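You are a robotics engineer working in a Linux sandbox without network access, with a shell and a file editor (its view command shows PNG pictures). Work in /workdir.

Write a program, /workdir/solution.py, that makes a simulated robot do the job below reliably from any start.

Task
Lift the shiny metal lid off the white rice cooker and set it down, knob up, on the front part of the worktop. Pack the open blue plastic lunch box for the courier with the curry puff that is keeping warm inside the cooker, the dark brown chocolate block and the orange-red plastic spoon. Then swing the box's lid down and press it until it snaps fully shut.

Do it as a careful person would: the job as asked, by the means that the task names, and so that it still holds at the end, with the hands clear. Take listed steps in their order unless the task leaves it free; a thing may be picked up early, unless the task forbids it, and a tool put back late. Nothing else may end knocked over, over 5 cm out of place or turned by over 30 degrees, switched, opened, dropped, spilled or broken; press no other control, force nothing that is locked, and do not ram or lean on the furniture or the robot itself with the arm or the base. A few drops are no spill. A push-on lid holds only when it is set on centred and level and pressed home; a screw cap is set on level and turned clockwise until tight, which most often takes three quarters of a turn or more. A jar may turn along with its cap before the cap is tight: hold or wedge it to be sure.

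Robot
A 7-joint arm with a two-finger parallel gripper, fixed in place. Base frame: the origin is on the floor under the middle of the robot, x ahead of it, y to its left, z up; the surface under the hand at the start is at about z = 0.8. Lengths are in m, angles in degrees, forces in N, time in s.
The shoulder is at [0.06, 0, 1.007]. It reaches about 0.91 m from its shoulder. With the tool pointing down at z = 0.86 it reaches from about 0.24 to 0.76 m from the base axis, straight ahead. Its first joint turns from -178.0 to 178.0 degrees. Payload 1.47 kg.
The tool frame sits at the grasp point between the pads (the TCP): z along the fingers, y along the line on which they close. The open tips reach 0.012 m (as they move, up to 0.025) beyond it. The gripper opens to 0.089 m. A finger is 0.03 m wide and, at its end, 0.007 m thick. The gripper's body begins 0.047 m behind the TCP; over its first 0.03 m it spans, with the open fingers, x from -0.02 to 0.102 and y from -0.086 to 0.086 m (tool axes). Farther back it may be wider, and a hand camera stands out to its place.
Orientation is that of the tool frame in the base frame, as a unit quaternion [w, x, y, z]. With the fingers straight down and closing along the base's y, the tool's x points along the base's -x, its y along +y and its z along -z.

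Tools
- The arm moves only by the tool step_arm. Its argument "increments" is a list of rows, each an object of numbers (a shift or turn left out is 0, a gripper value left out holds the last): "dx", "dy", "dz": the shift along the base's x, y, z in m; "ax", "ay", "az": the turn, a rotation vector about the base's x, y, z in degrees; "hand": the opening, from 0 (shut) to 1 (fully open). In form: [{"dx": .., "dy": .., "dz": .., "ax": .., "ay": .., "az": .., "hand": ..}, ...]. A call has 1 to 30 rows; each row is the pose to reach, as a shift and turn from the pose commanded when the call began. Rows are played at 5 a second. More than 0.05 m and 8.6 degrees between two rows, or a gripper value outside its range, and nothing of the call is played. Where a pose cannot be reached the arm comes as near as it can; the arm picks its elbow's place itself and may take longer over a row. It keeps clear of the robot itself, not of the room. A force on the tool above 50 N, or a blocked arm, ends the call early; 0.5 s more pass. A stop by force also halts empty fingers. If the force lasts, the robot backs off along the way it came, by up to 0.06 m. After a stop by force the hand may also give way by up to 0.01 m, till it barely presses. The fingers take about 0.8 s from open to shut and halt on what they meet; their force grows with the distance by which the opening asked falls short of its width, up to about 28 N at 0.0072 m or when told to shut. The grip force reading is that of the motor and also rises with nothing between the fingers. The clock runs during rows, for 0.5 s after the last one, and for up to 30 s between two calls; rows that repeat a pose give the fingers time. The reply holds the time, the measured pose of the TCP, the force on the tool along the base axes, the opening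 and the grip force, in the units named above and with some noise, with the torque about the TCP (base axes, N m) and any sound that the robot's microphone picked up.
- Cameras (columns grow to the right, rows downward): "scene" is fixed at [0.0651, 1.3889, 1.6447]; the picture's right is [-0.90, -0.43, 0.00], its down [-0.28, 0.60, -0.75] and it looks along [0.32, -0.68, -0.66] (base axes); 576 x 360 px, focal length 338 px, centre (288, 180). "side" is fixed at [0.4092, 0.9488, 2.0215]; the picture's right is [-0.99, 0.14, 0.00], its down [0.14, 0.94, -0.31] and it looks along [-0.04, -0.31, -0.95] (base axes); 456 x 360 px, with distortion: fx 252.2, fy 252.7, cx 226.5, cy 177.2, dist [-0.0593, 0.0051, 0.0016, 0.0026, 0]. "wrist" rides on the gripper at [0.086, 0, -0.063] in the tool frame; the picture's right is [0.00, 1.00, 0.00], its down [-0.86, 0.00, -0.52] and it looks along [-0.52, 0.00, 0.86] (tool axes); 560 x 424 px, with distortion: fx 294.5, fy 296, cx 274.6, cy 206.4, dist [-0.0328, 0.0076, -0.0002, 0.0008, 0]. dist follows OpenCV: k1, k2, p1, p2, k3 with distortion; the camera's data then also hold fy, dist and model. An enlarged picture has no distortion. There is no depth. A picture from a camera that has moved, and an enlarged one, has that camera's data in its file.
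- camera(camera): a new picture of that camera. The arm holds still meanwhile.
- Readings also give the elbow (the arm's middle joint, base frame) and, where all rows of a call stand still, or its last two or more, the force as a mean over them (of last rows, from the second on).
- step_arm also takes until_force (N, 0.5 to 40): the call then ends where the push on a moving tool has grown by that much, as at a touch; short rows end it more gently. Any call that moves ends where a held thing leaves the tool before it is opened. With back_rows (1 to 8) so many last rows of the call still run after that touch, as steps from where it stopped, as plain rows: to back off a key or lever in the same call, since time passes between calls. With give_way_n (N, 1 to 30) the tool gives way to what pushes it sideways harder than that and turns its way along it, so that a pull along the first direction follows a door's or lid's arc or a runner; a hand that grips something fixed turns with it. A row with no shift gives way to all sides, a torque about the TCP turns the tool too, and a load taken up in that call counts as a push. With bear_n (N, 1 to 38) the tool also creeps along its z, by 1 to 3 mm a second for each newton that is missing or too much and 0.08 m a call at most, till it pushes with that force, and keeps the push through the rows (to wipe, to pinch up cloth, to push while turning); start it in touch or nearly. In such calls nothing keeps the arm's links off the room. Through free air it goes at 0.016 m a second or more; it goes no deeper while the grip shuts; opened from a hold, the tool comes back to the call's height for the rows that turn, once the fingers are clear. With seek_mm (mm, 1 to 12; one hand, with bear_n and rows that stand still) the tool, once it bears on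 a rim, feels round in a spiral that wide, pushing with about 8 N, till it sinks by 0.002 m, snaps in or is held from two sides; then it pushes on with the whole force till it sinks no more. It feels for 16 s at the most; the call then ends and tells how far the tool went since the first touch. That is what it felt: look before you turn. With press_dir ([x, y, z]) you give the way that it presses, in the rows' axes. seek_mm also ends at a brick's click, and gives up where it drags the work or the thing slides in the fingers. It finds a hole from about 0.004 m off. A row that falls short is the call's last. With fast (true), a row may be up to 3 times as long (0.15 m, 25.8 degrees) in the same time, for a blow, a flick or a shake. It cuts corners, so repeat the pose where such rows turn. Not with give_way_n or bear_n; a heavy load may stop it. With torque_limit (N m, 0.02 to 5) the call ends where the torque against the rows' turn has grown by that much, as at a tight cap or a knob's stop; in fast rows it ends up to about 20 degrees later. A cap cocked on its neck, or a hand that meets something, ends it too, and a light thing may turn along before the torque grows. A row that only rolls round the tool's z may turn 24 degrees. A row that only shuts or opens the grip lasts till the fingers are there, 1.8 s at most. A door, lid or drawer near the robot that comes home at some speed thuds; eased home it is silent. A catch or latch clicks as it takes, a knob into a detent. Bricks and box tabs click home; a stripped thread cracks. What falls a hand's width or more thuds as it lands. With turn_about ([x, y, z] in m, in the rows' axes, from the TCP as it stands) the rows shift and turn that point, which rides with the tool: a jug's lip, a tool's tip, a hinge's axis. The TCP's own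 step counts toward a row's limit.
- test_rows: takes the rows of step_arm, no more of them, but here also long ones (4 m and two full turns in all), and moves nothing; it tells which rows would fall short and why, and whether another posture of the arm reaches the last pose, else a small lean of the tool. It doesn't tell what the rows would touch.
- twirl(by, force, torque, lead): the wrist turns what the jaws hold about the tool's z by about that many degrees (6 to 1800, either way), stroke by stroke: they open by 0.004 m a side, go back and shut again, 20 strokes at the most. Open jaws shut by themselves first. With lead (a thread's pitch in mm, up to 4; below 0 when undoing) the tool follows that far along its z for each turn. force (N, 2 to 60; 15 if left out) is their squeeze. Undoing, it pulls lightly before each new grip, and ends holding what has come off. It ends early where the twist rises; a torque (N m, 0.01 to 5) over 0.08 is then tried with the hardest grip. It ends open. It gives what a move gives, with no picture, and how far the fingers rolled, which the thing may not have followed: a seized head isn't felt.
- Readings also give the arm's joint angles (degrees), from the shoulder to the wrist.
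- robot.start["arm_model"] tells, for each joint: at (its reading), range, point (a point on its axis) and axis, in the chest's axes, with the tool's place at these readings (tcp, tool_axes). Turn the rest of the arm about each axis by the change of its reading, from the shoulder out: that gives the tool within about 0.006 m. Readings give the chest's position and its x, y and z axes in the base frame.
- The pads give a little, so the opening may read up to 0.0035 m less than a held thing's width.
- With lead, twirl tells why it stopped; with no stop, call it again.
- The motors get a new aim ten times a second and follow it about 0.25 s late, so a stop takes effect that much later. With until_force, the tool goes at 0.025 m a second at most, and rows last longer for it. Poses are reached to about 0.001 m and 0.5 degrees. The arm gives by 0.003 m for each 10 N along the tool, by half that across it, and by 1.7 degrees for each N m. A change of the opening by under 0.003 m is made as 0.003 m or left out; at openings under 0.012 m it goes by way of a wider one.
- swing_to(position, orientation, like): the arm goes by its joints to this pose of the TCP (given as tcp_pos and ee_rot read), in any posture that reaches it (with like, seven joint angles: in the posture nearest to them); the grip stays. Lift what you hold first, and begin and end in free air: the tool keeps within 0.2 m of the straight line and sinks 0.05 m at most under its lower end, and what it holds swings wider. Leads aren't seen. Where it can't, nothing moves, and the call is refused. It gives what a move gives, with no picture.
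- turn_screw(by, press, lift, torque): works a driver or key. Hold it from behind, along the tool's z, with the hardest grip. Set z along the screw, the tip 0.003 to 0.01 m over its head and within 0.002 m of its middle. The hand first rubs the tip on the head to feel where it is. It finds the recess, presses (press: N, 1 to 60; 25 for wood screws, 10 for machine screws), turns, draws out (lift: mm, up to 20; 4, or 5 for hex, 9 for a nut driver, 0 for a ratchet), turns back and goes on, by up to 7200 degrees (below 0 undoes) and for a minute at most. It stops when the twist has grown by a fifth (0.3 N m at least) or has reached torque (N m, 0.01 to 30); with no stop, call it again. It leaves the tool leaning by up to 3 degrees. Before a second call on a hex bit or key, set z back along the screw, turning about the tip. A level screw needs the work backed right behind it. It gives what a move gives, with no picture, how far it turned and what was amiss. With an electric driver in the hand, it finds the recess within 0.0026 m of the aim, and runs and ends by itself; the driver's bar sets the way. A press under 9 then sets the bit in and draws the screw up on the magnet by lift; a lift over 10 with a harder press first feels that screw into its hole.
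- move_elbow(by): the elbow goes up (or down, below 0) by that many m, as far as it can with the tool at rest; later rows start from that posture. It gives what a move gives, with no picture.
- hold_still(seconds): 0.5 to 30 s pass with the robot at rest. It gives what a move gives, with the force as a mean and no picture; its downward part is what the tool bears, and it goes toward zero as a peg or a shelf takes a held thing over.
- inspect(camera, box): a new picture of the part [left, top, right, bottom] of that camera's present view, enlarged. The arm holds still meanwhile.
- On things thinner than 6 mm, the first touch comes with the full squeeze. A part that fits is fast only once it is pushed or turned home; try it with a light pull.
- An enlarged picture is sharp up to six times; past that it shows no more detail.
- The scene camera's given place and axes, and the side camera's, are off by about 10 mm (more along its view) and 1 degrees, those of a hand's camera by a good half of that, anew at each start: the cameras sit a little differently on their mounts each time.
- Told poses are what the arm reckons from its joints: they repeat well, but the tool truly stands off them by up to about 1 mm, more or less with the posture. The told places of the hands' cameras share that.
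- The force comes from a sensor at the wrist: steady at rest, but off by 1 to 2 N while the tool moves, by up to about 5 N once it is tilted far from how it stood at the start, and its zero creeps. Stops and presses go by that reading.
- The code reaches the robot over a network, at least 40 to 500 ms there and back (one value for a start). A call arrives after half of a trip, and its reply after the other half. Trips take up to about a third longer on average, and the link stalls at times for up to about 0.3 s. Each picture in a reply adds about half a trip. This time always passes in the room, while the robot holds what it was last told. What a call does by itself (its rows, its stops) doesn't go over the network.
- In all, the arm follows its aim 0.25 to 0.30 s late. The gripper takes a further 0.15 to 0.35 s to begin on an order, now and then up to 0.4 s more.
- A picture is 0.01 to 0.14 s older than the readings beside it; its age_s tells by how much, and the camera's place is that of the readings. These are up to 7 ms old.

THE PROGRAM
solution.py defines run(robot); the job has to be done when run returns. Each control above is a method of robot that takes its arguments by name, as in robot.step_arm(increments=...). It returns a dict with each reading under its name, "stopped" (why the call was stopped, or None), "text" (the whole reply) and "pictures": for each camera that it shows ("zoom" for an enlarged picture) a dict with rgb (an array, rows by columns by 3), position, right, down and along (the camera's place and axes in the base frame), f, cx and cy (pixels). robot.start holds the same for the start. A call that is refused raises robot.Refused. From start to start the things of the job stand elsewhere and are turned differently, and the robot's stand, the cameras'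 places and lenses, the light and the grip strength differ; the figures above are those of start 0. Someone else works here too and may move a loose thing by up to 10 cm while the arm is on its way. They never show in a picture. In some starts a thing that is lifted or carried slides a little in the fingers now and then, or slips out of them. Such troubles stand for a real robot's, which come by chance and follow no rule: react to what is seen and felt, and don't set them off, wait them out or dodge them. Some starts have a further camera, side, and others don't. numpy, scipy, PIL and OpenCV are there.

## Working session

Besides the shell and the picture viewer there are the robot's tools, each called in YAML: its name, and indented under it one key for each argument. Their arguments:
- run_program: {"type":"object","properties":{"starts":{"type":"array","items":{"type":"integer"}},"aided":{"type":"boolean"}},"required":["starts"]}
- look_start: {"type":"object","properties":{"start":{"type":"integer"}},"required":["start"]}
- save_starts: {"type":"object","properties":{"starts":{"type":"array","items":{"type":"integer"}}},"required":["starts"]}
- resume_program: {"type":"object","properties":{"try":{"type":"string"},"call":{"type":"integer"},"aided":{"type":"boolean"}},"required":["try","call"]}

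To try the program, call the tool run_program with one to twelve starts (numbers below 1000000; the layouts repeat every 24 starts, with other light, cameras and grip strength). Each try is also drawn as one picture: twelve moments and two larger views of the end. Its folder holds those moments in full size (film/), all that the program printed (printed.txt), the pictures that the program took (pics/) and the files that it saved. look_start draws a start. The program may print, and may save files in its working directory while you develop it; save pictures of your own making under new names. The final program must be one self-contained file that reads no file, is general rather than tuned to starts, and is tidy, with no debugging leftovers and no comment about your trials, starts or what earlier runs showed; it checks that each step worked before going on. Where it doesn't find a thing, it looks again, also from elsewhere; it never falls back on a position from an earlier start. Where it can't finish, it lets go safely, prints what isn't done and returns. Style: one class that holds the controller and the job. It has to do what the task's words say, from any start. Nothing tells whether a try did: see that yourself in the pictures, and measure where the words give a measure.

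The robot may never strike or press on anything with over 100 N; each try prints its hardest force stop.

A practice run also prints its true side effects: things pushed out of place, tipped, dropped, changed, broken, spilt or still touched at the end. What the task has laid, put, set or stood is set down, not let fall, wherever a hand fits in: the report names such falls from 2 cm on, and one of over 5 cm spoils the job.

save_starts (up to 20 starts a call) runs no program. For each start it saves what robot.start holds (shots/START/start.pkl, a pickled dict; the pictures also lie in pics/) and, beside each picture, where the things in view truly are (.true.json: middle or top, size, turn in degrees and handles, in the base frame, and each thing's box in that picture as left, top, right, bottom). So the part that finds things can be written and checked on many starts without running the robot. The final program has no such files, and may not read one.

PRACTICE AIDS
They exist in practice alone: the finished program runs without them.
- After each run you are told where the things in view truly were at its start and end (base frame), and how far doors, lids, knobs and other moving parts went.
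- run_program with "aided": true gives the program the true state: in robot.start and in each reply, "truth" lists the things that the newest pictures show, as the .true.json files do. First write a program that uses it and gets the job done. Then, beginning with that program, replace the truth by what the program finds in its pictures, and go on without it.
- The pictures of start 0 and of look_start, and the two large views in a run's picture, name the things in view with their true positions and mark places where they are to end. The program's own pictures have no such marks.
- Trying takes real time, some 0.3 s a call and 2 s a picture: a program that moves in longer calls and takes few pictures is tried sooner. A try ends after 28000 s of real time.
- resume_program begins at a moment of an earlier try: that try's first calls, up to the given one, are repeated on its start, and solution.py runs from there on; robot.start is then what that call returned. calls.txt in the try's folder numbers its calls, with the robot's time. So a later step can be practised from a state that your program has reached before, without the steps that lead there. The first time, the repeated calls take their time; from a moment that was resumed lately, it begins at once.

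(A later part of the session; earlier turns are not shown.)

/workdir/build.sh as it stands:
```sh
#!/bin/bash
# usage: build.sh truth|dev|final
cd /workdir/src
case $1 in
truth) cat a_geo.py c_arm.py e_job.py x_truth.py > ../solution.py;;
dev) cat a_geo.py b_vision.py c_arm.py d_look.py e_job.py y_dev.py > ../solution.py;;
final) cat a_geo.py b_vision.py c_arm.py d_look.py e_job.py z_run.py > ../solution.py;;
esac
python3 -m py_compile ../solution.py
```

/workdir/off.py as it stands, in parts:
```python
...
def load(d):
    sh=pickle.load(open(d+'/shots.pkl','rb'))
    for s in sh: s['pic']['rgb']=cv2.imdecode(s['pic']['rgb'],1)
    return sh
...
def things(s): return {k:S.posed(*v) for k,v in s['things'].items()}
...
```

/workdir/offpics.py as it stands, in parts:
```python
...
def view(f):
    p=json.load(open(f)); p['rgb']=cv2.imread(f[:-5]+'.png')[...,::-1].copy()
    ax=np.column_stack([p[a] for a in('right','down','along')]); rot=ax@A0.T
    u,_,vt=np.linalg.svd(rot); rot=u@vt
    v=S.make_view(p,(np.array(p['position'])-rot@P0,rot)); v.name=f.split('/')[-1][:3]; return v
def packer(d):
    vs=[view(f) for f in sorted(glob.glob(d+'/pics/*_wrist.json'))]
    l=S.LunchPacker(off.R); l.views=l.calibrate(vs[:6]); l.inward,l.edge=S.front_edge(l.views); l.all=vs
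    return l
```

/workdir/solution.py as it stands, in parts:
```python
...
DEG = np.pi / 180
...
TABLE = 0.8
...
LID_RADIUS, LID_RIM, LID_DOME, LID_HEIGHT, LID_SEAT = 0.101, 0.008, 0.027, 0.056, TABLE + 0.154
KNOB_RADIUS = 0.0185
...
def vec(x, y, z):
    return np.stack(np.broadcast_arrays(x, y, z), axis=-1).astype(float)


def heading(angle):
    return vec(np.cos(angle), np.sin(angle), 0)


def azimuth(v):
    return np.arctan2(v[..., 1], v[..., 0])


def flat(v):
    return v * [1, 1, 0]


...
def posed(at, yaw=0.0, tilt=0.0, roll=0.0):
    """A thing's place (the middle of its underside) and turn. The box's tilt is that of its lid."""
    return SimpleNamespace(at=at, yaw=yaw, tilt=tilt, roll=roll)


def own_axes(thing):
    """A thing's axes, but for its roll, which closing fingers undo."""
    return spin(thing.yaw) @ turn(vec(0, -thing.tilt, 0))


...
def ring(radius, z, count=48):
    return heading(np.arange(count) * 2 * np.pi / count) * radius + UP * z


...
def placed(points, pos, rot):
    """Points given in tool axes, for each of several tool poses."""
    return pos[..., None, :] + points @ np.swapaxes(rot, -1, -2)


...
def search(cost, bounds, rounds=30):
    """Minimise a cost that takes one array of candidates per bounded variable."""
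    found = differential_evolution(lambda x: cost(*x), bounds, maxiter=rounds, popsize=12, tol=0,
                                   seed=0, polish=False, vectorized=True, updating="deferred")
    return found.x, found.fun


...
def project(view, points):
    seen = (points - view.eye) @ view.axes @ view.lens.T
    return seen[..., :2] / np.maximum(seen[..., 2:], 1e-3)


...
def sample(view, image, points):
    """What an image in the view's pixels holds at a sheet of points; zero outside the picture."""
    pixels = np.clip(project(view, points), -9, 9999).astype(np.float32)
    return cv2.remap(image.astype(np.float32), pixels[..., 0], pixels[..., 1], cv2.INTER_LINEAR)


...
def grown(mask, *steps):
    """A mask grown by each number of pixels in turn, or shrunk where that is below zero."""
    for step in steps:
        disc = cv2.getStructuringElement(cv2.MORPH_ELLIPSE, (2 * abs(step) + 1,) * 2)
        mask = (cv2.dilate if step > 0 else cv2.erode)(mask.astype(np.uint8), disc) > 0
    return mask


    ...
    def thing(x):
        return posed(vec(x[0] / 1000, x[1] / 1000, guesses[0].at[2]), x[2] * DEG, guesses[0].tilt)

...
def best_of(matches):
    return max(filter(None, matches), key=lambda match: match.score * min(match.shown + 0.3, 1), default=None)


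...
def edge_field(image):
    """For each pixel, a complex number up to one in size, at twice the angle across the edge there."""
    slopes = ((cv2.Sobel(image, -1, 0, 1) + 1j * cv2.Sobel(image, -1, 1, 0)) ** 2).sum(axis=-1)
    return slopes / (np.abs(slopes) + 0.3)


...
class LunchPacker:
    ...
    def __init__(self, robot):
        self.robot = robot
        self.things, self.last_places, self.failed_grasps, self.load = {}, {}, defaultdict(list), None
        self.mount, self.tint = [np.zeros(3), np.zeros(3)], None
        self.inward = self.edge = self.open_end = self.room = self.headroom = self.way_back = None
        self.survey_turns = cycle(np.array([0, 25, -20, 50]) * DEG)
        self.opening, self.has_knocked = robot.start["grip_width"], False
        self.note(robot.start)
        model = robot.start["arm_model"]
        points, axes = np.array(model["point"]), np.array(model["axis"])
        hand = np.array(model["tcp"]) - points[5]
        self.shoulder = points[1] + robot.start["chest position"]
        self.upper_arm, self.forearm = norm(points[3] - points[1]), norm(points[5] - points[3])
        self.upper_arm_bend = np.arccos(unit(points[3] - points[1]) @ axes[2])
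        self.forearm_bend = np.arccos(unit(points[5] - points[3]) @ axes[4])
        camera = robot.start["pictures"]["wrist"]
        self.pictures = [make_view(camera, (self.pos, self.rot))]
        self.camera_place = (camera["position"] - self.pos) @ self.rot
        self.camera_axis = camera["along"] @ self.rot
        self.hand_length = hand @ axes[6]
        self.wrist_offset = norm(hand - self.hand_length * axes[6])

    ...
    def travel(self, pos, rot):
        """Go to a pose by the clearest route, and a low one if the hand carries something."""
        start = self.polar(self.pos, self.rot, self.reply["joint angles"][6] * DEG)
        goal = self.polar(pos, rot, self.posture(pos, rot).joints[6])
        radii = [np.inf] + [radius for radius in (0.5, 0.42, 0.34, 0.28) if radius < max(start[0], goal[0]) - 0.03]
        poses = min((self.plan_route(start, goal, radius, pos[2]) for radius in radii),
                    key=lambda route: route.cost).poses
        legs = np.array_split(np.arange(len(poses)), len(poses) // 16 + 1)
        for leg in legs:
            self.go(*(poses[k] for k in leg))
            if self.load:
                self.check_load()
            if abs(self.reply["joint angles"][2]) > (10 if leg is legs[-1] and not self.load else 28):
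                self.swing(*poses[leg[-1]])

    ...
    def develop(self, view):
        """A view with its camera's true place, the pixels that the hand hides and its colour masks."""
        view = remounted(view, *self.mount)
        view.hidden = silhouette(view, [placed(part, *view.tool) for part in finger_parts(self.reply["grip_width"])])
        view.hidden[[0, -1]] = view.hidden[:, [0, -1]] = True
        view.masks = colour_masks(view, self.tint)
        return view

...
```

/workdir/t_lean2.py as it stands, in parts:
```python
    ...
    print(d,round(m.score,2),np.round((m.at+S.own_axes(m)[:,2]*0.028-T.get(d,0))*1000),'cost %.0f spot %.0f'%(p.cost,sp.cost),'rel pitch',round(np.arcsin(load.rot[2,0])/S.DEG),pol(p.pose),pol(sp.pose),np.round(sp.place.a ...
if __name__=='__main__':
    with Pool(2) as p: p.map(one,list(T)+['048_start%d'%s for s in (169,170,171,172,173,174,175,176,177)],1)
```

```bash
cd /workdir; grep -v "^TRAVEL\|plan_lid_spot\|plan_view" runs/057_start168/log.txt | cut -c1-170 | sed -n 18,75p
```

```text
PIC 4 spot lid
UNSEEN lid
  t89 [0.3573, 0.3825, 1.1337] F [-0.1, 0.0, 0.0] w 0.0887 0.0 [44, -13, 7, 109, 1, 65, 0] 
  t92 [0.3981, 0.5331, 1.1337] F [0.0, 0.0, -0.2] w 0.0887 0.0 [48, 17, 12, 73, -5, 71, 4] 
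  t92 [0.3977, 0.5339, 1.1335] F [-0.2, 0.0, -0.2] w 0.0887 0.0 [56, 17, 1, 73, -1, 70, 2] 
PIC 5 spot lid
UNSEEN lid
  t97 [0.3126, 0.286, 1.1335] F [0.0, 0.1, -0.1] w 0.0887 0.2 [54, -31, -5, 124, 0, 70, -7] 
  t100 [0.3022, 0.0787, 1.1344] F [0.1, -0.1, 0.0] w 0.0887 0.0 [45, -58, -19, 133, -7, 86, -26] 
  t102 [0.3019, 0.0788, 1.1336] F [0.0, -0.3, 0.0] w 0.0887 0.0 [3, -51, 0, 133, 15, 88, -53] 
PIC 6 spot lid
UNSEEN lid
PLAN plan_knob_grasp cost 16.9 [0.553 0.429 0.916] r 0.65 yaw,lean [-102.  -41.  -11.] 1.2s
  t110 [0.398, 0.1777, 1.1104] F [0.0, -0.2, -0.1] w 0.0887 0.1 [-9, -32, 29, 122, 12, 75, -2] 
  t111 [0.3982, 0.1784, 1.1095] F [0.0, -0.1, -0.1] w 0.0887 0.1 [30, -26, 0, 122, -5, 74, 13] 
  t114 [0.4684, 0.3271, 1.0874] F [0.1, -0.4, -0.1] w 0.0887 0.0 [30, 4, 21, 96, -29, 78, 82] 
  t117 [0.4925, 0.4694, 0.9976] F [0.2, -0.5, -0.1] w 0.0887 0.0 [51, 36, 16, 70, -51, 86, 135] 
  t118 [0.492, 0.4695, 0.9978] F [0.1, -0.5, -0.1] w 0.0887 0.0 [61, 35, 0, 71, -42, 81, 132] 
  t120 [0.492, 0.4695, 0.9978] F [0.1, -0.6, -0.1] w 0.0707 0.0 [61, 35, 0, 71, -42, 81, 132] 
  t126 [0.5535, 0.4294, 0.917] F [0.1, -0.6, 0.0] w 0.0707 0.0 [55, 37, -2, 80, -44, 67, 134] 
  t128 [0.5532, 0.4295, 0.9167] F [0.2, -0.4, 0.2] w 0.0357 24.8 [55, 37, -2, 80, -44, 67, 134] 
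  t129 [0.5534, 0.4288, 0.9463] F [0.1, -0.5, -1.6] w 0.0357 24.8 [55, 36, -2, 78, -44, 70, 132] 
  t132 [0.5471, 0.4349, 0.9825] F [-0.1, -0.6, -0.1] w 0.0 19.9 [55, 33, 0, 76, -43, 73, 116] stopped in row 5: the held thing left the tool
RECOVER RuntimeError: stopped in row 5: the held thing left the tool; the commanded pose is now the measured one
  t134 [0.5472, 0.4349, 0.9825] F [0.1, -0.6, 0.1] w 0.0 19.9 [55, 33, 0, 76, -43, 73, 116] 
  t136 [0.5473, 0.4348, 0.9825] F [0.1, -0.6, 0.1] w 0.0887 0.0 [55, 33, 0, 76, -43, 73, 116] 
  t140 [0.5208, 0.4127, 1.0287] F [-0.1, -0.3, 0.0] w 0.0887 0.1 [38, 17, 11, 90, -25, 61, 56] 
  t143 [0.5013, 0.3964, 1.0433] F [-0.1, 0.0, -0.2] w 0.0887 0.1 [26, 8, 17, 101, -3, 52, 3] 
  t144 [0.5017, 0.3962, 1.043] F [-0.2, 0.0, -0.1] w 0.0887 0.0 [40, 7, 1, 101, 0, 52, 1] 
PIC 7 spot lid
UNSEEN lid
  t147 [0.5013, 0.3967, 1.1339] F [0.0, -0.1, 0.0] w 0.0887 0.1 [39, 8, 2, 85, 0, 67, 0] 
PIC 8 spot lid
UNSEEN lid
  t151 [0.2778, 0.2695, 1.1331] F [0.1, 0.0, -0.1] w 0.0887 0.1 [45, -40, 3, 130, 3, 71, -3] 
PIC 9 spot lid
UNSEEN lid
  t155 [0.4336, 0.1642, 1.1334] F [-0.2, -0.2, -0.1] w 0.0887 0.1 [29, -27, -4, 121, -3, 67, 5] 
PIC 10 spot lid
UNSEEN lid
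  t159 [0.3739, 0.3601, 1.133] F [0.0, -0.1, 0.0] w 0.0887 0.0 [40, -15, 7, 111, 1, 64, 0] 
  t162 [0.3877, 0.5074, 1.1337] F [-0.1, 0.0, 0.1] w 0.0887 0.0 [45, 10, 14, 82, -4, 67, 3] 
  t163 [0.3868, 0.5081, 1.1329] F [-0.1, -0.1, -0.1] w 0.0887 0.0 [55, 10, 2, 82, -1, 67, 1] 
PIC 11 spot lid
UNSEEN lid
  t167 [0.3979, 0.2513, 1.1333] F [-0.1, 0.1, -0.1] w 0.0887 0.1 [46, -23, -10, 117, 2, 70, -21] 
  t170 [0.3018, 0.0782, 1.1337] F [-0.1, 0.0, -0.1] w 0.0887 0.1 [38, -56, -16, 134, -3, 85, -30] 
  t172 [0.3018, 0.0779, 1.1341] F [-0.2, -0.2, -0.2] w 0.0887 0.1 [3, -51, 0, 133, 15, 88, -53] 
PIC 12 spot lid
UNSEEN lid
PLAN plan_knob_grasp cost 19.3 [0.563 0.437 0.919] r 0.67 yaw,lean [-104.  -30.  -11.] 1.2s
  t180 [0.406, 0.1807, 1.0869] F [-0.1, -0.2, 0.0] w 0.0887 0.1 [-9, -31, 28, 125, 15, 71, -1] 
  t181 [0.4057, 0.1798, 1.0874] F [-0.1, -0.4, -0.1] w 0.0887 0.0 [28, -26, 0, 126, -2, 69, 13] 
  t184 [0.4848, 0.3337, 1.0864] F [-0.2, -0.4, 0.0] w 0.0887 0.0 [28, 5, 18, 94, -22, 74, 82] 
  t187 [0.5119, 0.4652, 1.0126] F [-0.1, -0.7, 0.1] w 0.0887 0.2 [46, 33, 15, 70, -41, 79, 131] 
  t188 [0.5116, 0.4651, 1.0122] F [0.1, -0.5, 0.1] w 0.0887 0.0 [56, 32, 0, 71, -32, 76, 127] 
  t190 [0.5116, 0.465, 1.0122] F [-0.1, -0.5, 0.3] w 0.0707 0.2 [56, 31, 0, 72, -33, 75, 128] 
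  t196 [0.5613, 0.4387, 0.9227] F [0.1, -0.5, 0.0] w 0.0707 0.0 [52, 36, -2, 78, -34, 63, 129] 
```

```bash
cd /workdir && for d in runs/*_start168 runs/*_start305 runs/*_start181 runs/*_start167 runs/*_start178; do echo $d: $(grep -c "left the tool\|lost the" $d/printed.txt) $(grep "left the tool\|lost the\|released" $d/printed.txt | cut -c1-42 | tr '\n' ';'); done; cat > t_rt168.py <<'E'
import numpy as np, solution as S, off
from solution import DEG
l=off.packer('runs/057_start168',False)
E
python3 - <<'E'
import cv2,numpy as np,pickle
sh=pickle.load(open('/workdir/runs/057_start168/shots.pkl','rb'))
ims=[cv2.resize(cv2.imdecode(sh[k]['pic']['rgb'],1)[...,::-1],(420,318)) for k in(1,2,7,8)]
cv2.imwrite('/workdir/v/s168.png',np.hstack(ims))
E
```

```text
runs/042_start168: 0
runs/045_start168: 0 released curry puff on purpose at r 0.064;pack: released;
runs/046_start168: 0 released chocolate on purpose at r 0.100;pack: released;
runs/048_start168: 0 released on purpose at d 0.182;
runs/050_start168: 0 released on purpose at d 0.103;
runs/057_start168: 1 move_lid: stopped in row 5: the held thing;
runs/052_start305: 1 move_lid: stopped in row 7: the held thing;
runs/053_start305: 0
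runs/054_start305: 1 move_lid: stopped in row 8: the held thing;
runs/047_start181: 1 move_lid: stopped in row 6: the held thing;
runs/053_start181: 1 move_lid: stopped in row 8: the held thing;
runs/055_start181: 0
runs/042_start167: 0
runs/046_start167: 0 released chocolate on purpose at r 0.096;pack: released;released spoon on purpose at r 0.094;pack: released;
runs/048_start167: 0 released on purpose at d 0.091;
runs/050_start167: 0 released on purpose at d 0.103;
runs/051_start167: 0
runs/056_start167: 0
runs/042_start178: 0
runs/045_start178: 1 released curry puff on purpose at r 0.073;pack: released;pack: stopped in row 3: the held thing lef;
runs/046_start178: 0 released chocolate on purpose at r 0.078;pack: released;released spoon on purpose at r 0.077;pack: released;
runs/048_start178: 0 released on purpose at d 0.140;
runs/050_start178: 0 released on purpose at d 0.140;
runs/051_start178: 0
runs/058_start178: 0
```

View /workdir/v/s168.png

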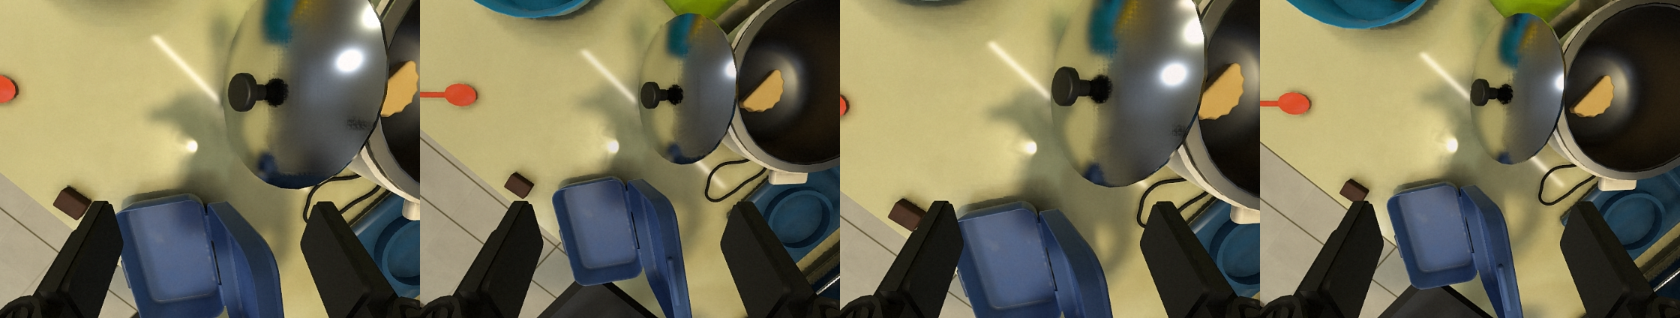

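```bash
cd /workdir && python3 - <<'E'
import cv2,numpy as np,pickle,glob
rows=[]
for d in ['053_start181','048_start170','048_start171','048_start173','048_start174','048_start177','050_start167','050_start168','050_start169','050_start173','050_start178','051_start174']:
    sh=pickle.load(open(f'/workdir/runs/{d}/shots.pkl','rb'))
    tags=[s['tag'] for s in sh]
    print(d,len(sh),[ (k,round(s['pos'][2],2)) for k,s in enumerate(sh) if k>=10][:8])
    k=min(11,len(sh)-1)
    rows.append(cv2.putText(cv2.resize(cv2.imdecode(sh[k]['pic']['rgb'],1)[...,::-1],(420,318)),d,(5,20),0,0.7,(0,0,255),2))
cv2.imwrite('/workdir/v/ups.png',np.vstack([np.hstack(rows[i:i+4]) for i in(0,4,8)]))
E
```

```text
053_start181 59 [(10, np.float64(1.04)), (11, np.float64(1.13)), (12, np.float64(1.13)), (13, np.float64(1.13)), (14, np.float64(1.13)), (15, np.float64(1.13)), (16, np.float64(1.13)), (17, np.float64(1.04))]
048_start170 12 [(10, np.float64(0.94)), (11, np.float64(1.13))]
048_start171 12 [(10, np.float64(0.97)), (11, np.float64(1.13))]
048_start173 12 [(10, np.float64(0.98)), (11, np.float64(1.13))]
048_start174 12 [(10, np.float64(0.97)), (11, np.float64(1.13))]
048_start177 12 [(10, np.float64(0.97)), (11, np.float64(1.13))]
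050_start167 17 [(10, np.float64(1.04)), (11, np.float64(1.13)), (12, np.float64(1.13)), (13, np.float64(1.13)), (14, np.float64(1.13)), (15, np.float64(1.13)), (16, np.float64(1.13))]
050_start168 17 [(10, np.float64(1.04)), (11, np.float64(1.13)), (12, np.float64(1.13)), (13, np.float64(1.13)), (14, np.float64(1.13)), (15, np.float64(1.13)), (16, np.float64(1.13))]
050_start169 19 [(10, np.float64(1.04)), (11, np.float64(1.13)), (12, np.float64(1.13)), (13, np.float64(1.13)), (14, np.float64(1.13)), (15, np.float64(1.13)), (16, np.float64(1.13)), (17, np.float64(1.13))]
050_start173 16 [(10, np.float64(1.04)), (11, np.float64(1.13)), (12, np.float64(1.13)), (13, np.float64(1.13)), (14, np.float64(1.13)), (15, np.float64(1.13))]
050_start178 15 [(10, np.float64(1.04)), (11, np.float64(1.13)), (12, np.float64(1.13)), (13, np.float64(1.13)), (14, np.float64(1.13))]
051_start174 91 [(10, np.float64(1.04)), (11, np.float64(1.13)), (12, np.float64(1.13)), (13, np.float64(1.13)), (14, np.float64(1.13)), (15, np.float64(1.13)), (16, np.float64(1.13)), (17, np.float64(1.13))]
```

View /workdir/v/ups.png

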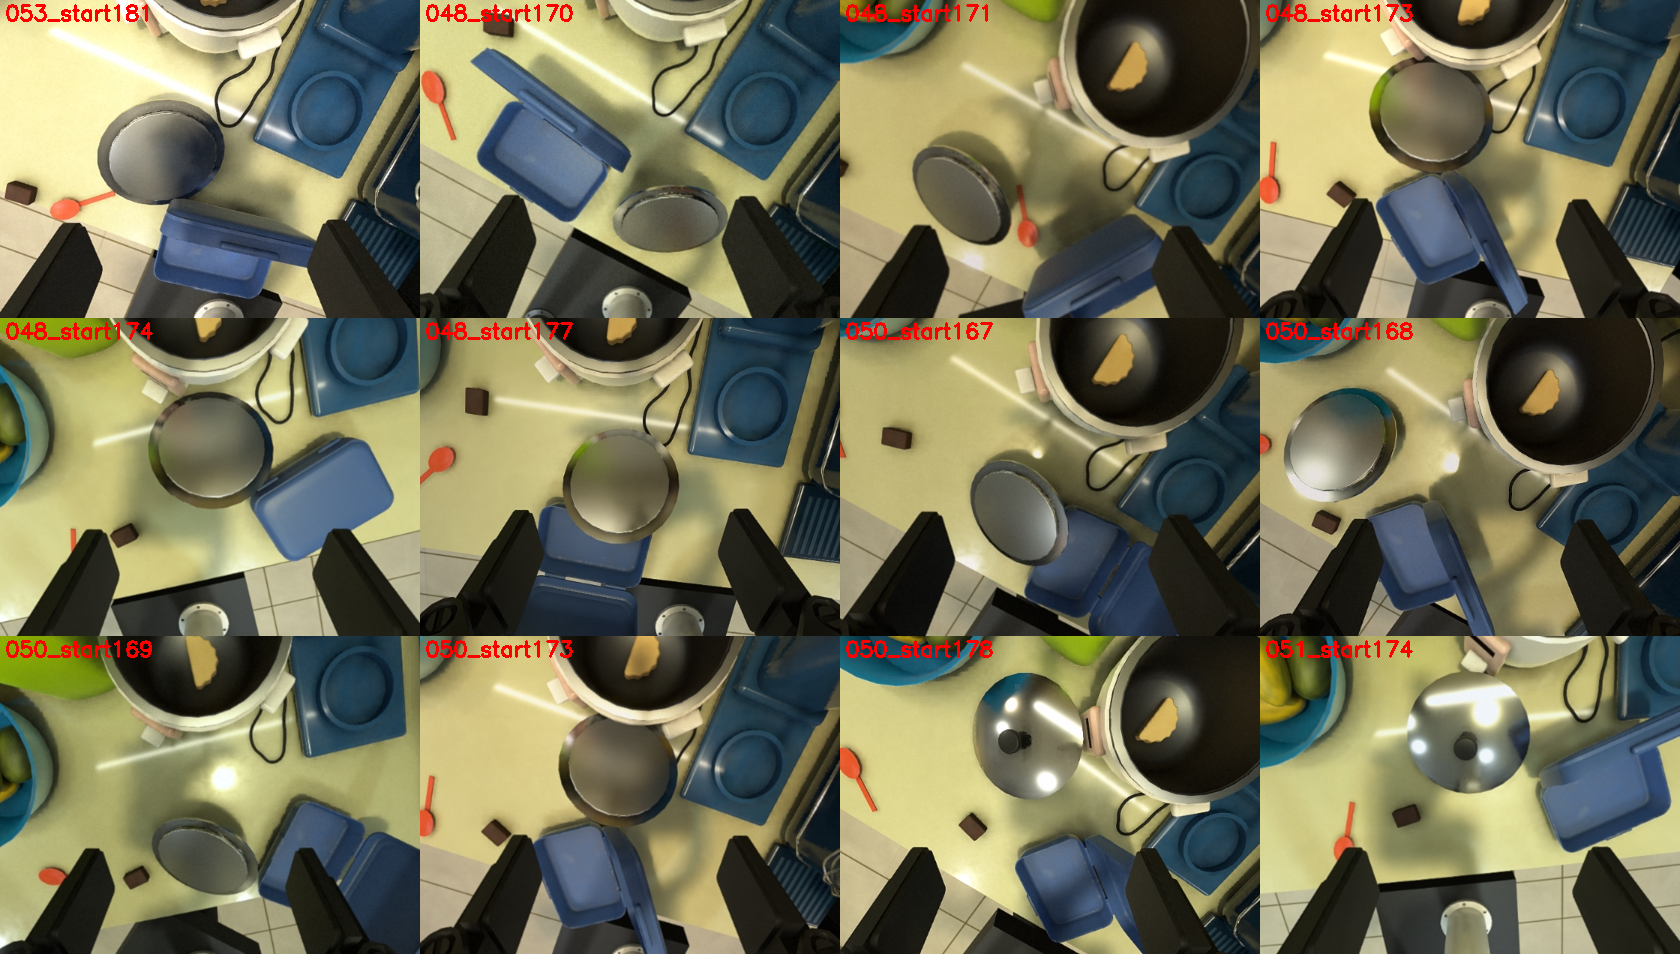

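```bash
cd /workdir
cat > t_tip.py <<'E'
import sys,time,numpy as np,cv2,off,solution as S
from solution import *
from multiprocessing import Pool
PLUG=0.087
def fit(views,cooker,bounds):
    fields = [edge_field(view.logs) * ~grown(view.hidden, 2) for view in views]
    fields = [cv2.GaussianBlur(np.dstack([field.real, field.imag]), (0, 0), 1) for field in fields]
    head, stem = ring(KNOB_RADIUS - 0.0035, LID_HEIGHT - 0.004, 10), ring(0.004, LID_HEIGHT - 0.02, 10)
    under=np.vstack([ring(0.075,0,16),ring(0.04,0,8)])
    def lid(side, distance, skew, tilt):
        rise=np.max([r*np.sin(tilt)-z*np.cos(tilt) for r,z in((PLUG,0),(LID_RADIUS,LID_RIM),(KNOB_RADIUS,LID_HEIGHT))],axis=0)
        return posed(flat(cooker) + heading(side) * distance[..., None] + vec(0, 0, TABLE + rise), side + np.pi + skew, tilt)
    def contrast(view,field,rim):
        way = np.angle(np.gradient(project(view, rim) @ [1j, 1], axis=-1))
        return -(sample(view, field, rim) @ [1, 1j] * np.exp(-2j * way)).real.mean(axis=-1)
    def score(thing, view, field):
        pose = thing.at, own_axes(thing)
        on_rim=contrast(view,field,placed(ring(LID_RADIUS, LID_RIM), *pose))
        if bounds[3][0]>2:
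            grey=sample(view,view.masks['steel'],placed(under,*pose)).mean(axis=-1)
            return grey*(0.3+0.6*on_rim+0.6*contrast(view,field,placed(ring(PLUG,0),*pose)))
        knob = placed(np.vstack([head, stem]), *pose)
        halo = placed(head, *pose).mean(axis=1, keepdims=True) + ring(KNOB_RADIUS + 0.007, 0, 24) @ view.axes.T
        on_knob, around = (sample(view, view.masks["knob"], points).mean(axis=-1) for points in (knob, halo))
        return on_knob * (1 - around) * (0.6 + on_rim)
    def cost(*x):
        return -np.sort([score(lid(*x), view, field) for view, field in zip(views, fields)], axis=0)[-2:].sum(axis=0)
    best, value = search(cost, bounds, 80)
    found = lid(*best); found.score, found.shown = -value / 2, 1.0; found.x=best
    return found
def one(d):
    l=off.packer('runs/'+d); sh=l.sh; l.reply={'grip_width':0.089,'joint angles':[0]*7}
    first=10 if d[:3] in('048','050','051','053') else 1
    l.things=off.things(sh[first]) if first==10 else None
    vs=[l.develop(off.view(s)) for s in sh[first:first+6]]
    for v in vs: v.masks['steel']=~(v.masks['worktop']|v.masks['box']|v.hidden|v.masks['knob'])
    t=time.time(); out=[]
    bs=azimuth(-l.inward)+np.array([-50,-25,0,25,50])*DEG; c=l.things['cooker'].at
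    up=best_of([fit(vs,c,[(b-0.3,b+0.3),(0.11,0.24),(-0.45,0.45),(0.2,1.5)]) for b in bs])
    downs=[fit(vs,c,[(b-0.3,b+0.3),(0.19,0.48),(-np.pi,np.pi),(148*DEG,152*DEG)]) for b in bs]
    down=best_of(downs)
    print(d,len(vs),'up %.2f'%up.score,np.round(up.x/[DEG,1,DEG,DEG],2),'down',np.round([k.score for k in downs],2),np.round(down.at+own_axes(down)[:,2]*0.028,3),np.round(down.x/[DEG,1,DEG,DEG],2),'%.0fs'%(time.time()-t),flush=True)
    v=vs[1]; im=v.rgb.astype(np.uint8)[...,::-1].copy()
    for m,col in((up,(0,0,255)),(down,(0,255,0))):
        if m.score>0.6:
            for r in(ring(LID_RADIUS,LID_RIM),ring(PLUG,0),ring(KNOB_RADIUS,LID_HEIGHT,12)):
                for p in project(v,placed(r,m.at,own_axes(m))): cv2.circle(im,tuple(int(round(q)) for q in p),1,col,-1)
    return cv2.putText(cv2.resize(im,(420,318)),d,(5,20),0,0.7,(0,0,255),2)
if __name__=='__main__':
    D=['053_start181','048_start170','048_start171','048_start173','048_start174','048_start177','050_start167','050_start168','050_start169','050_start173','050_start178','051_start174','048_start167','048_start168','048_start178','048_start169']
    with Pool(4) as p: r=p.map(one,D,1)
    cv2.imwrite('v/tip.png',np.vstack([np.hstack(r[i:i+4]) for i in(0,4,8)]))
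E
./build.sh final; nproc; python3 t_tip.py
```

```text
2
048_start171 2 up 0.51 [114.15   0.22  24.73  60.89] down [0.21 0.57 0.3  0.15 0.38] [ 0.538 -0.009  0.833] [111.54   0.34 174.23 151.41] 4s
048_start173 2 up 0.44 [-166.93    0.19   16.53   52.94] down [0.14 0.53 0.55 0.34 0.45] [0.561 0.257 0.833] [-184.47    0.19  167.86  151.78] 4s
048_start170 2 up 0.34 [-1.5668e+02  1.3000e-01  2.5760e+01  3.5760e+01] down [0.06 0.13 0.14 0.54 0.47] [0.358 0.089 0.833] [-148.12    0.4   179.7   151.84] 4s
048_start174 2 up 0.49 [-171.92    0.22  -24.26   57.52] down [0.14 0.44 0.44 0.22 0.26] [ 0.491 -0.12   0.834] [-189.42    0.21 -171.31  149.81] 4s
048_start177 2 up 0.41 [-151.56    0.23   16.41   21.68] down [0.1  0.15 0.64 0.64 0.41] [0.43  0.203 0.833] [-172.16    0.25   17.58  150.39] 4s
053_start181 6 up 0.51 [-1.6574e+02  1.6000e-01  2.2420e+01  8.5930e+01] down [0.1  0.36 0.58 0.62 0.61] [0.426 0.271 0.833] [-172.19    0.27 -125.37  150.25] 11s
050_start167 6 up 0.55 [-1.7459e+02  1.6000e-01  1.0430e+01  5.1560e+01] down [0.11 0.45 1.06 0.5  0.49] [0.459 0.29  0.833] [-181.03    0.29  138.89  151.13] 12s
050_start168 6 up 0.52 [-2.2198e+02  2.1000e-01 -2.9300e+00  1.9880e+01] down [0.93 0.56 0.29 0.2  0.55] [0.44  0.519 0.833] [-224.28    0.33   92.6   151.5 ] 11s
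050_start169 6 up 0.44 [-144.63    0.19   -8.82   71.16] down [0.19 1.09 1.09 0.2  0.5 ] [0.397 0.199 0.833] [-147.98    0.34  140.47  151.66] 11s
050_start173 6 up 0.70 [-165.87    0.22  -14.06   54.07] down [0.15 0.3  0.6  0.64 0.61] [0.557 0.216 0.833] [-172.07    0.2   161.45  150.95] 11s
050_start178 5 up 1.04 [-2.2768e+02  2.1000e-01  9.4800e+00  1.4940e+01] down [0.62 0.61 0.27 0.21 0.48] [0.592 0.393 0.833] [-2.2410e+02  2.2000e-01 -1.6816e+02  1.5088e+02] 8s
048_start168 2 up 0.88 [-2.2407e+02  1.4000e-01  6.7000e-01  6.2760e+01] down [0.11 0.15 0.16 0.09 0.17] [0.585 0.086 0.833] [-113.48    0.23  -63.4   150.67] 5s
048_start167 2 up 0.82 [-1.9603e+02  1.2000e-01  8.4500e+00  7.0290e+01] down [0.07 0.11 0.13 0.15 0.35] [0.644 0.089 0.837] [-117.74    0.24  133.01  148.01] 5s
048_start178 2 up 0.84 [-2.2456e+02  1.4000e-01  1.6000e-01  6.5370e+01] down [0.08 0.15 0.17 0.12 0.32] [0.63  0.026 0.833] [-113.47    0.25 -107.2   152.  ] 3s
051_start174 6 up 1.18 [-209.6     0.22    9.44   17.23] down [0.6  0.65 0.37 0.3  0.42] [ 0.499 -0.039  0.833] [-211.24    0.24 -176.98  152.  ] 8s
048_start169 2 up 0.38 [-121.68    0.23  -11.55   18.48] down [0.12 0.54 0.54 0.28 0.13] [0.498 0.233 0.834] [-142.69    0.22   66.79  149.81] 2s
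```

View /workdir/v/tip.png

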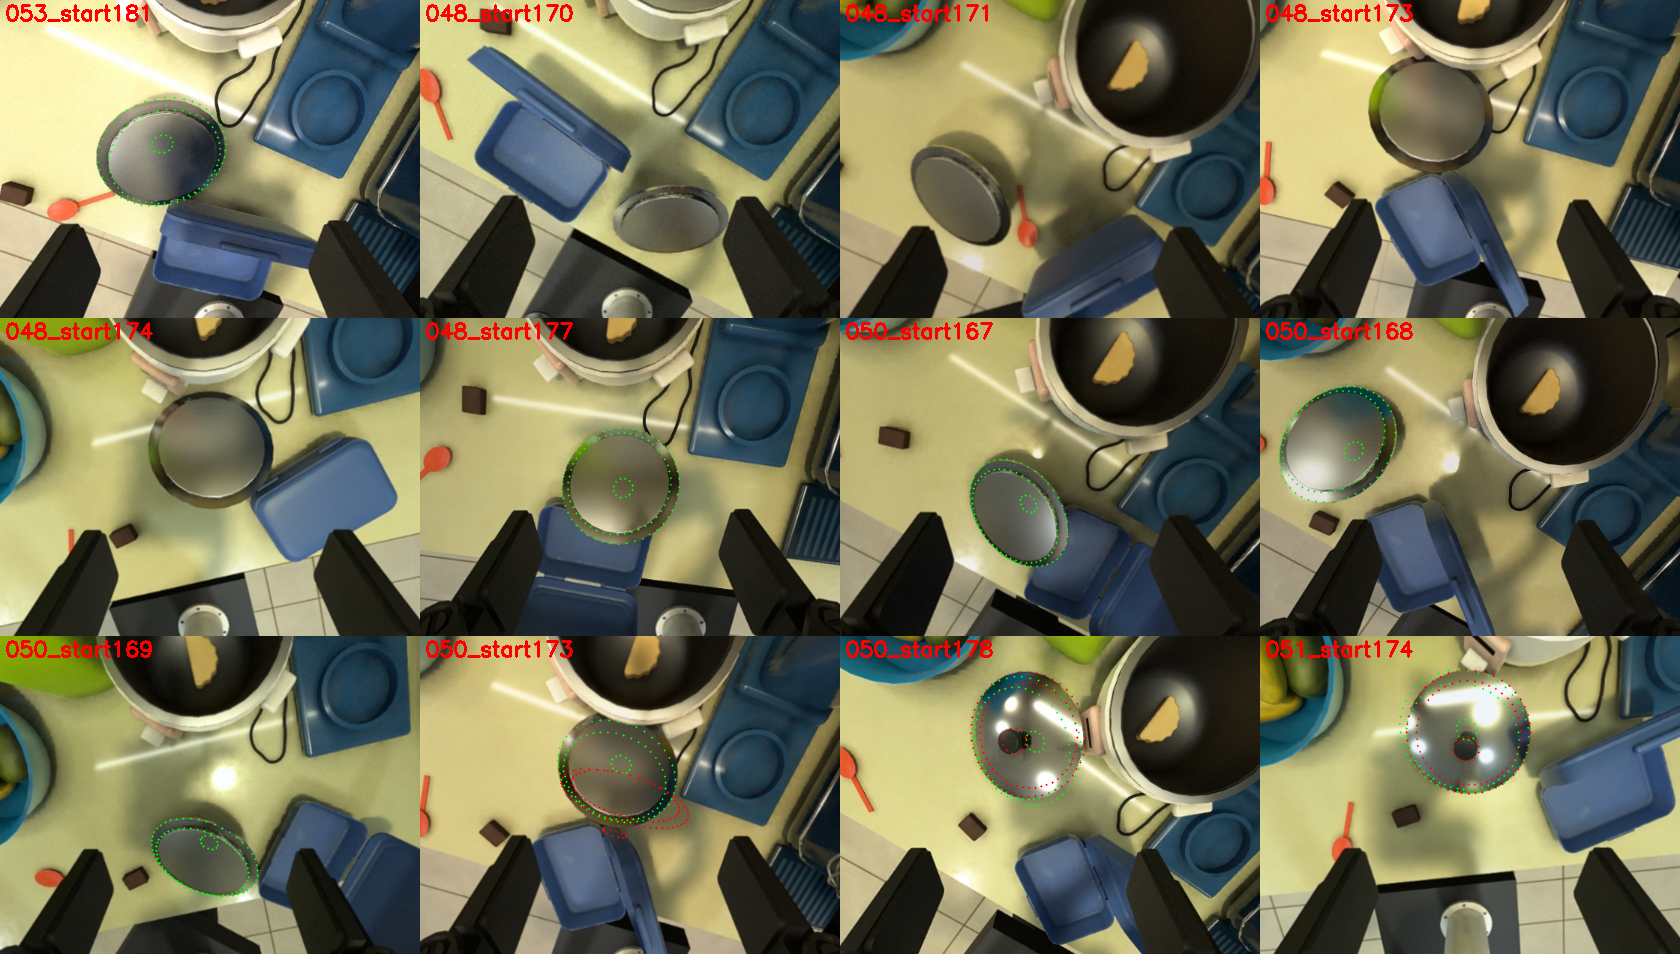

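```bash
cd /workdir && cat > t_tip.py <<'E'
import sys,time,numpy as np,cv2,off,solution as S
from solution import *
from multiprocessing import Pool
PLUG=0.087
def fit(views,near,reach,yaws,tilts):
    fields = [edge_field(view.logs) * ~grown(view.hidden, 2) for view in views]
    fields = [cv2.GaussianBlur(np.dstack([field.real, field.imag]), (0, 0), 1) for field in fields]
    head, stem = ring(KNOB_RADIUS - 0.0035, LID_HEIGHT - 0.004, 10), ring(0.004, LID_HEIGHT - 0.02, 10)
    def lid(x, y, yaw, tilt):
        rise=np.max([r*np.sin(tilt)-z*np.cos(tilt) for r,z in((PLUG,0),(LID_RADIUS,LID_RIM),(KNOB_RADIUS,LID_HEIGHT))],axis=0)
        return posed(flat(near) + vec(x, y, TABLE + rise), yaw, tilt)
    def contrast(view,field,rim):
        way = np.angle(np.gradient(project(view, rim) @ [1j, 1], axis=-1))
        return -(sample(view, field, rim) @ [1, 1j] * np.exp(-2j * way)).real.mean(axis=-1)
    def score(thing, view, field):
        pose = thing.at, own_axes(thing)
        on_rim=contrast(view,field,placed(ring(LID_RADIUS, LID_RIM), *pose))
        if tilts[0]>2:
            plug=placed(ring(PLUG,0),*pose)
            return sample(view,view.masks['steel'],plug).mean(axis=-1)*0.25+0.6*(on_rim+contrast(view,field,plug))
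        knob = placed(np.vstack([head, stem]), *pose)
        halo = placed(head, *pose).mean(axis=1, keepdims=True) + ring(KNOB_RADIUS + 0.007, 0, 24) @ view.axes.T
        on_knob, around = (sample(view, view.masks["knob"], points).mean(axis=-1) for points in (knob, halo))
        return on_knob * (1 - around) * (0.6 + on_rim)
    def cost(*x):
        return -np.sort([score(lid(*x), view, field) for view, field in zip(views, fields)], axis=0)[-2:].sum(axis=0)
    best, value = search(cost, [(-reach,reach)]*2+[yaws,tilts], 60)
    found = lid(*best); found.score, found.shown = -value / 2, 1.0
    return found
def one(d):
    l=off.packer('runs/'+d); sh=l.sh; l.reply={'grip_width':0.089,'joint angles':[0]*7}
    first=10
    l.things=off.things(sh[first])
    vs=[l.develop(off.view(s)) for s in sh[first:first+6]]
    for v in vs: v.masks['steel']=~(v.masks['worktop']|v.hidden)
    t=time.time(); out=[]
    bs=azimuth(l.inward)+np.array([-50,-25,0,25,50])*DEG; c=l.things['cooker'].at
    up=best_of([fit(vs,c-heading(b)*r,0.045,(b-0.6,b+0.6),ti) for b in bs for r,ti in((0.14,(0.8,1.5)),(0.21,(0.2,0.8)))])
    T=(149*DEG,153*DEG)
    rough=best_of([fit(vs,c-heading(b)*r,0.09,(-np.pi,np.pi),T) for b in bs for r in(0.25,0.4)])
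    downs=[fit(vs,rough.at,0.03,(y,y+np.pi/2),T) for y in np.arange(4)*np.pi/2]
    down=best_of(downs)
    print(d,len(vs),'up %.2f'%up.score,round(up.tilt/DEG),'down %.2f'%rough.score,np.round([k.score for k in downs],2),np.round(down.at+own_axes(down)[:,2]*0.028,3),round(down.yaw/DEG),round(down.tilt/DEG),'%.0fs'%(time.time()-t),flush=True)
    v=vs[1]; im=v.rgb.astype(np.uint8)[...,::-1].copy()
    m=best_of([up,down])
    for r in(ring(LID_RADIUS,LID_RIM),ring(PLUG,0),ring(KNOB_RADIUS,LID_HEIGHT,12)):
        for p in project(v,placed(r,m.at,own_axes(m))): cv2.circle(im,tuple(int(round(q)) for q in p),1,(0,255,0),-1)
    pickle.dump(m,open(f'v/tip_{d}.pkl','wb'))
    return cv2.putText(cv2.resize(im,(420,318)),d,(5,20),0,0.7,(0,0,255),2)
import pickle
if __name__=='__main__':
    D=['053_start181','048_start170','048_start171','048_start173','048_start174','048_start177','050_start167','050_start168','050_start169','050_start173','050_start178','051_start174','048_start167','048_start168','048_start178','048_start169']
    with Pool(2) as p: r=p.map(one,D,1)
    cv2.imwrite('v/tip.png',np.vstack([np.hstack(r[i:i+4]) for i in(0,4,8)]))
E
python3 t_tip.py
```

```text
048_start170 2 up 0.33 82 down 0.54 [0.29 0.33 0.54 0.27] [0.358 0.088 0.833] 208 152 4s
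048_start171 2 up 0.49 41 down 0.63 [0.44 0.63 0.26 0.27] [ 0.536 -0.008  0.833] 109 153 4s
053_start181 6 up 0.49 85 down 1.00 [0.63 0.57 1.   0.62] [0.423 0.274 0.833] 236 151 10s
048_start173 2 up 0.47 29 down 0.82 [0.75 0.64 0.64 0.82] [0.558 0.26  0.834] 350 150 4s
048_start174 2 up 0.49 42 down 0.48 [0.47 0.48 0.46 0.52] [ 0.491 -0.12   0.834] 342 150 3s
048_start177 2 up 0.48 78 down 0.72 [0.72 0.54 0.5  0.56] [0.429 0.204 0.833] 31 151 4s
050_start167 6 up 0.62 54 down 1.12 [0.63 1.12 0.71 0.62] [0.459 0.29  0.833] 140 151 10s
050_start168 6 up 0.51 24 down 1.09 [1.09 0.65 0.63 0.63] [0.439 0.518 0.834] 48 150 10s
050_start169 6 up 0.46 39 down 1.01 [0.61 1.04 0.96 0.55] [0.397 0.199 0.833] 173 152 10s
050_start173 6 up 0.69 37 down 0.91 [0.9  0.73 0.71 0.91] [0.562 0.218 0.834] 359 150 10s
050_start178 5 up 1.05 23 down 0.58 [0.57 0.58 0.48 0.57] [0.423 0.177 0.833] 124 151 9s
048_start167 2 up 0.82 70 down 0.39 [0.29 0.29 0.39 0.26] [0.644 0.088 0.835] 196 149 4s
051_start174 6 up 1.18 17 down 0.68 [0.57 0.64 0.67 0.56] [ 0.383 -0.273  0.833] 199 152 11s
048_start168 2 up 0.88 63 down 0.46 [0.43 0.48 0.36 0.4 ] [0.353 0.307 0.834] 131 150 4s
048_start178 2 up 0.84 65 down 0.41 [0.36 0.41 0.33 0.34] [0.424 0.188 0.833] 132 150 4s
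048_start169 2 up 0.40 62 down 0.50 [0.4  0.31 0.45 0.5 ] [0.485 0.068 0.833] 293 153 4s
```

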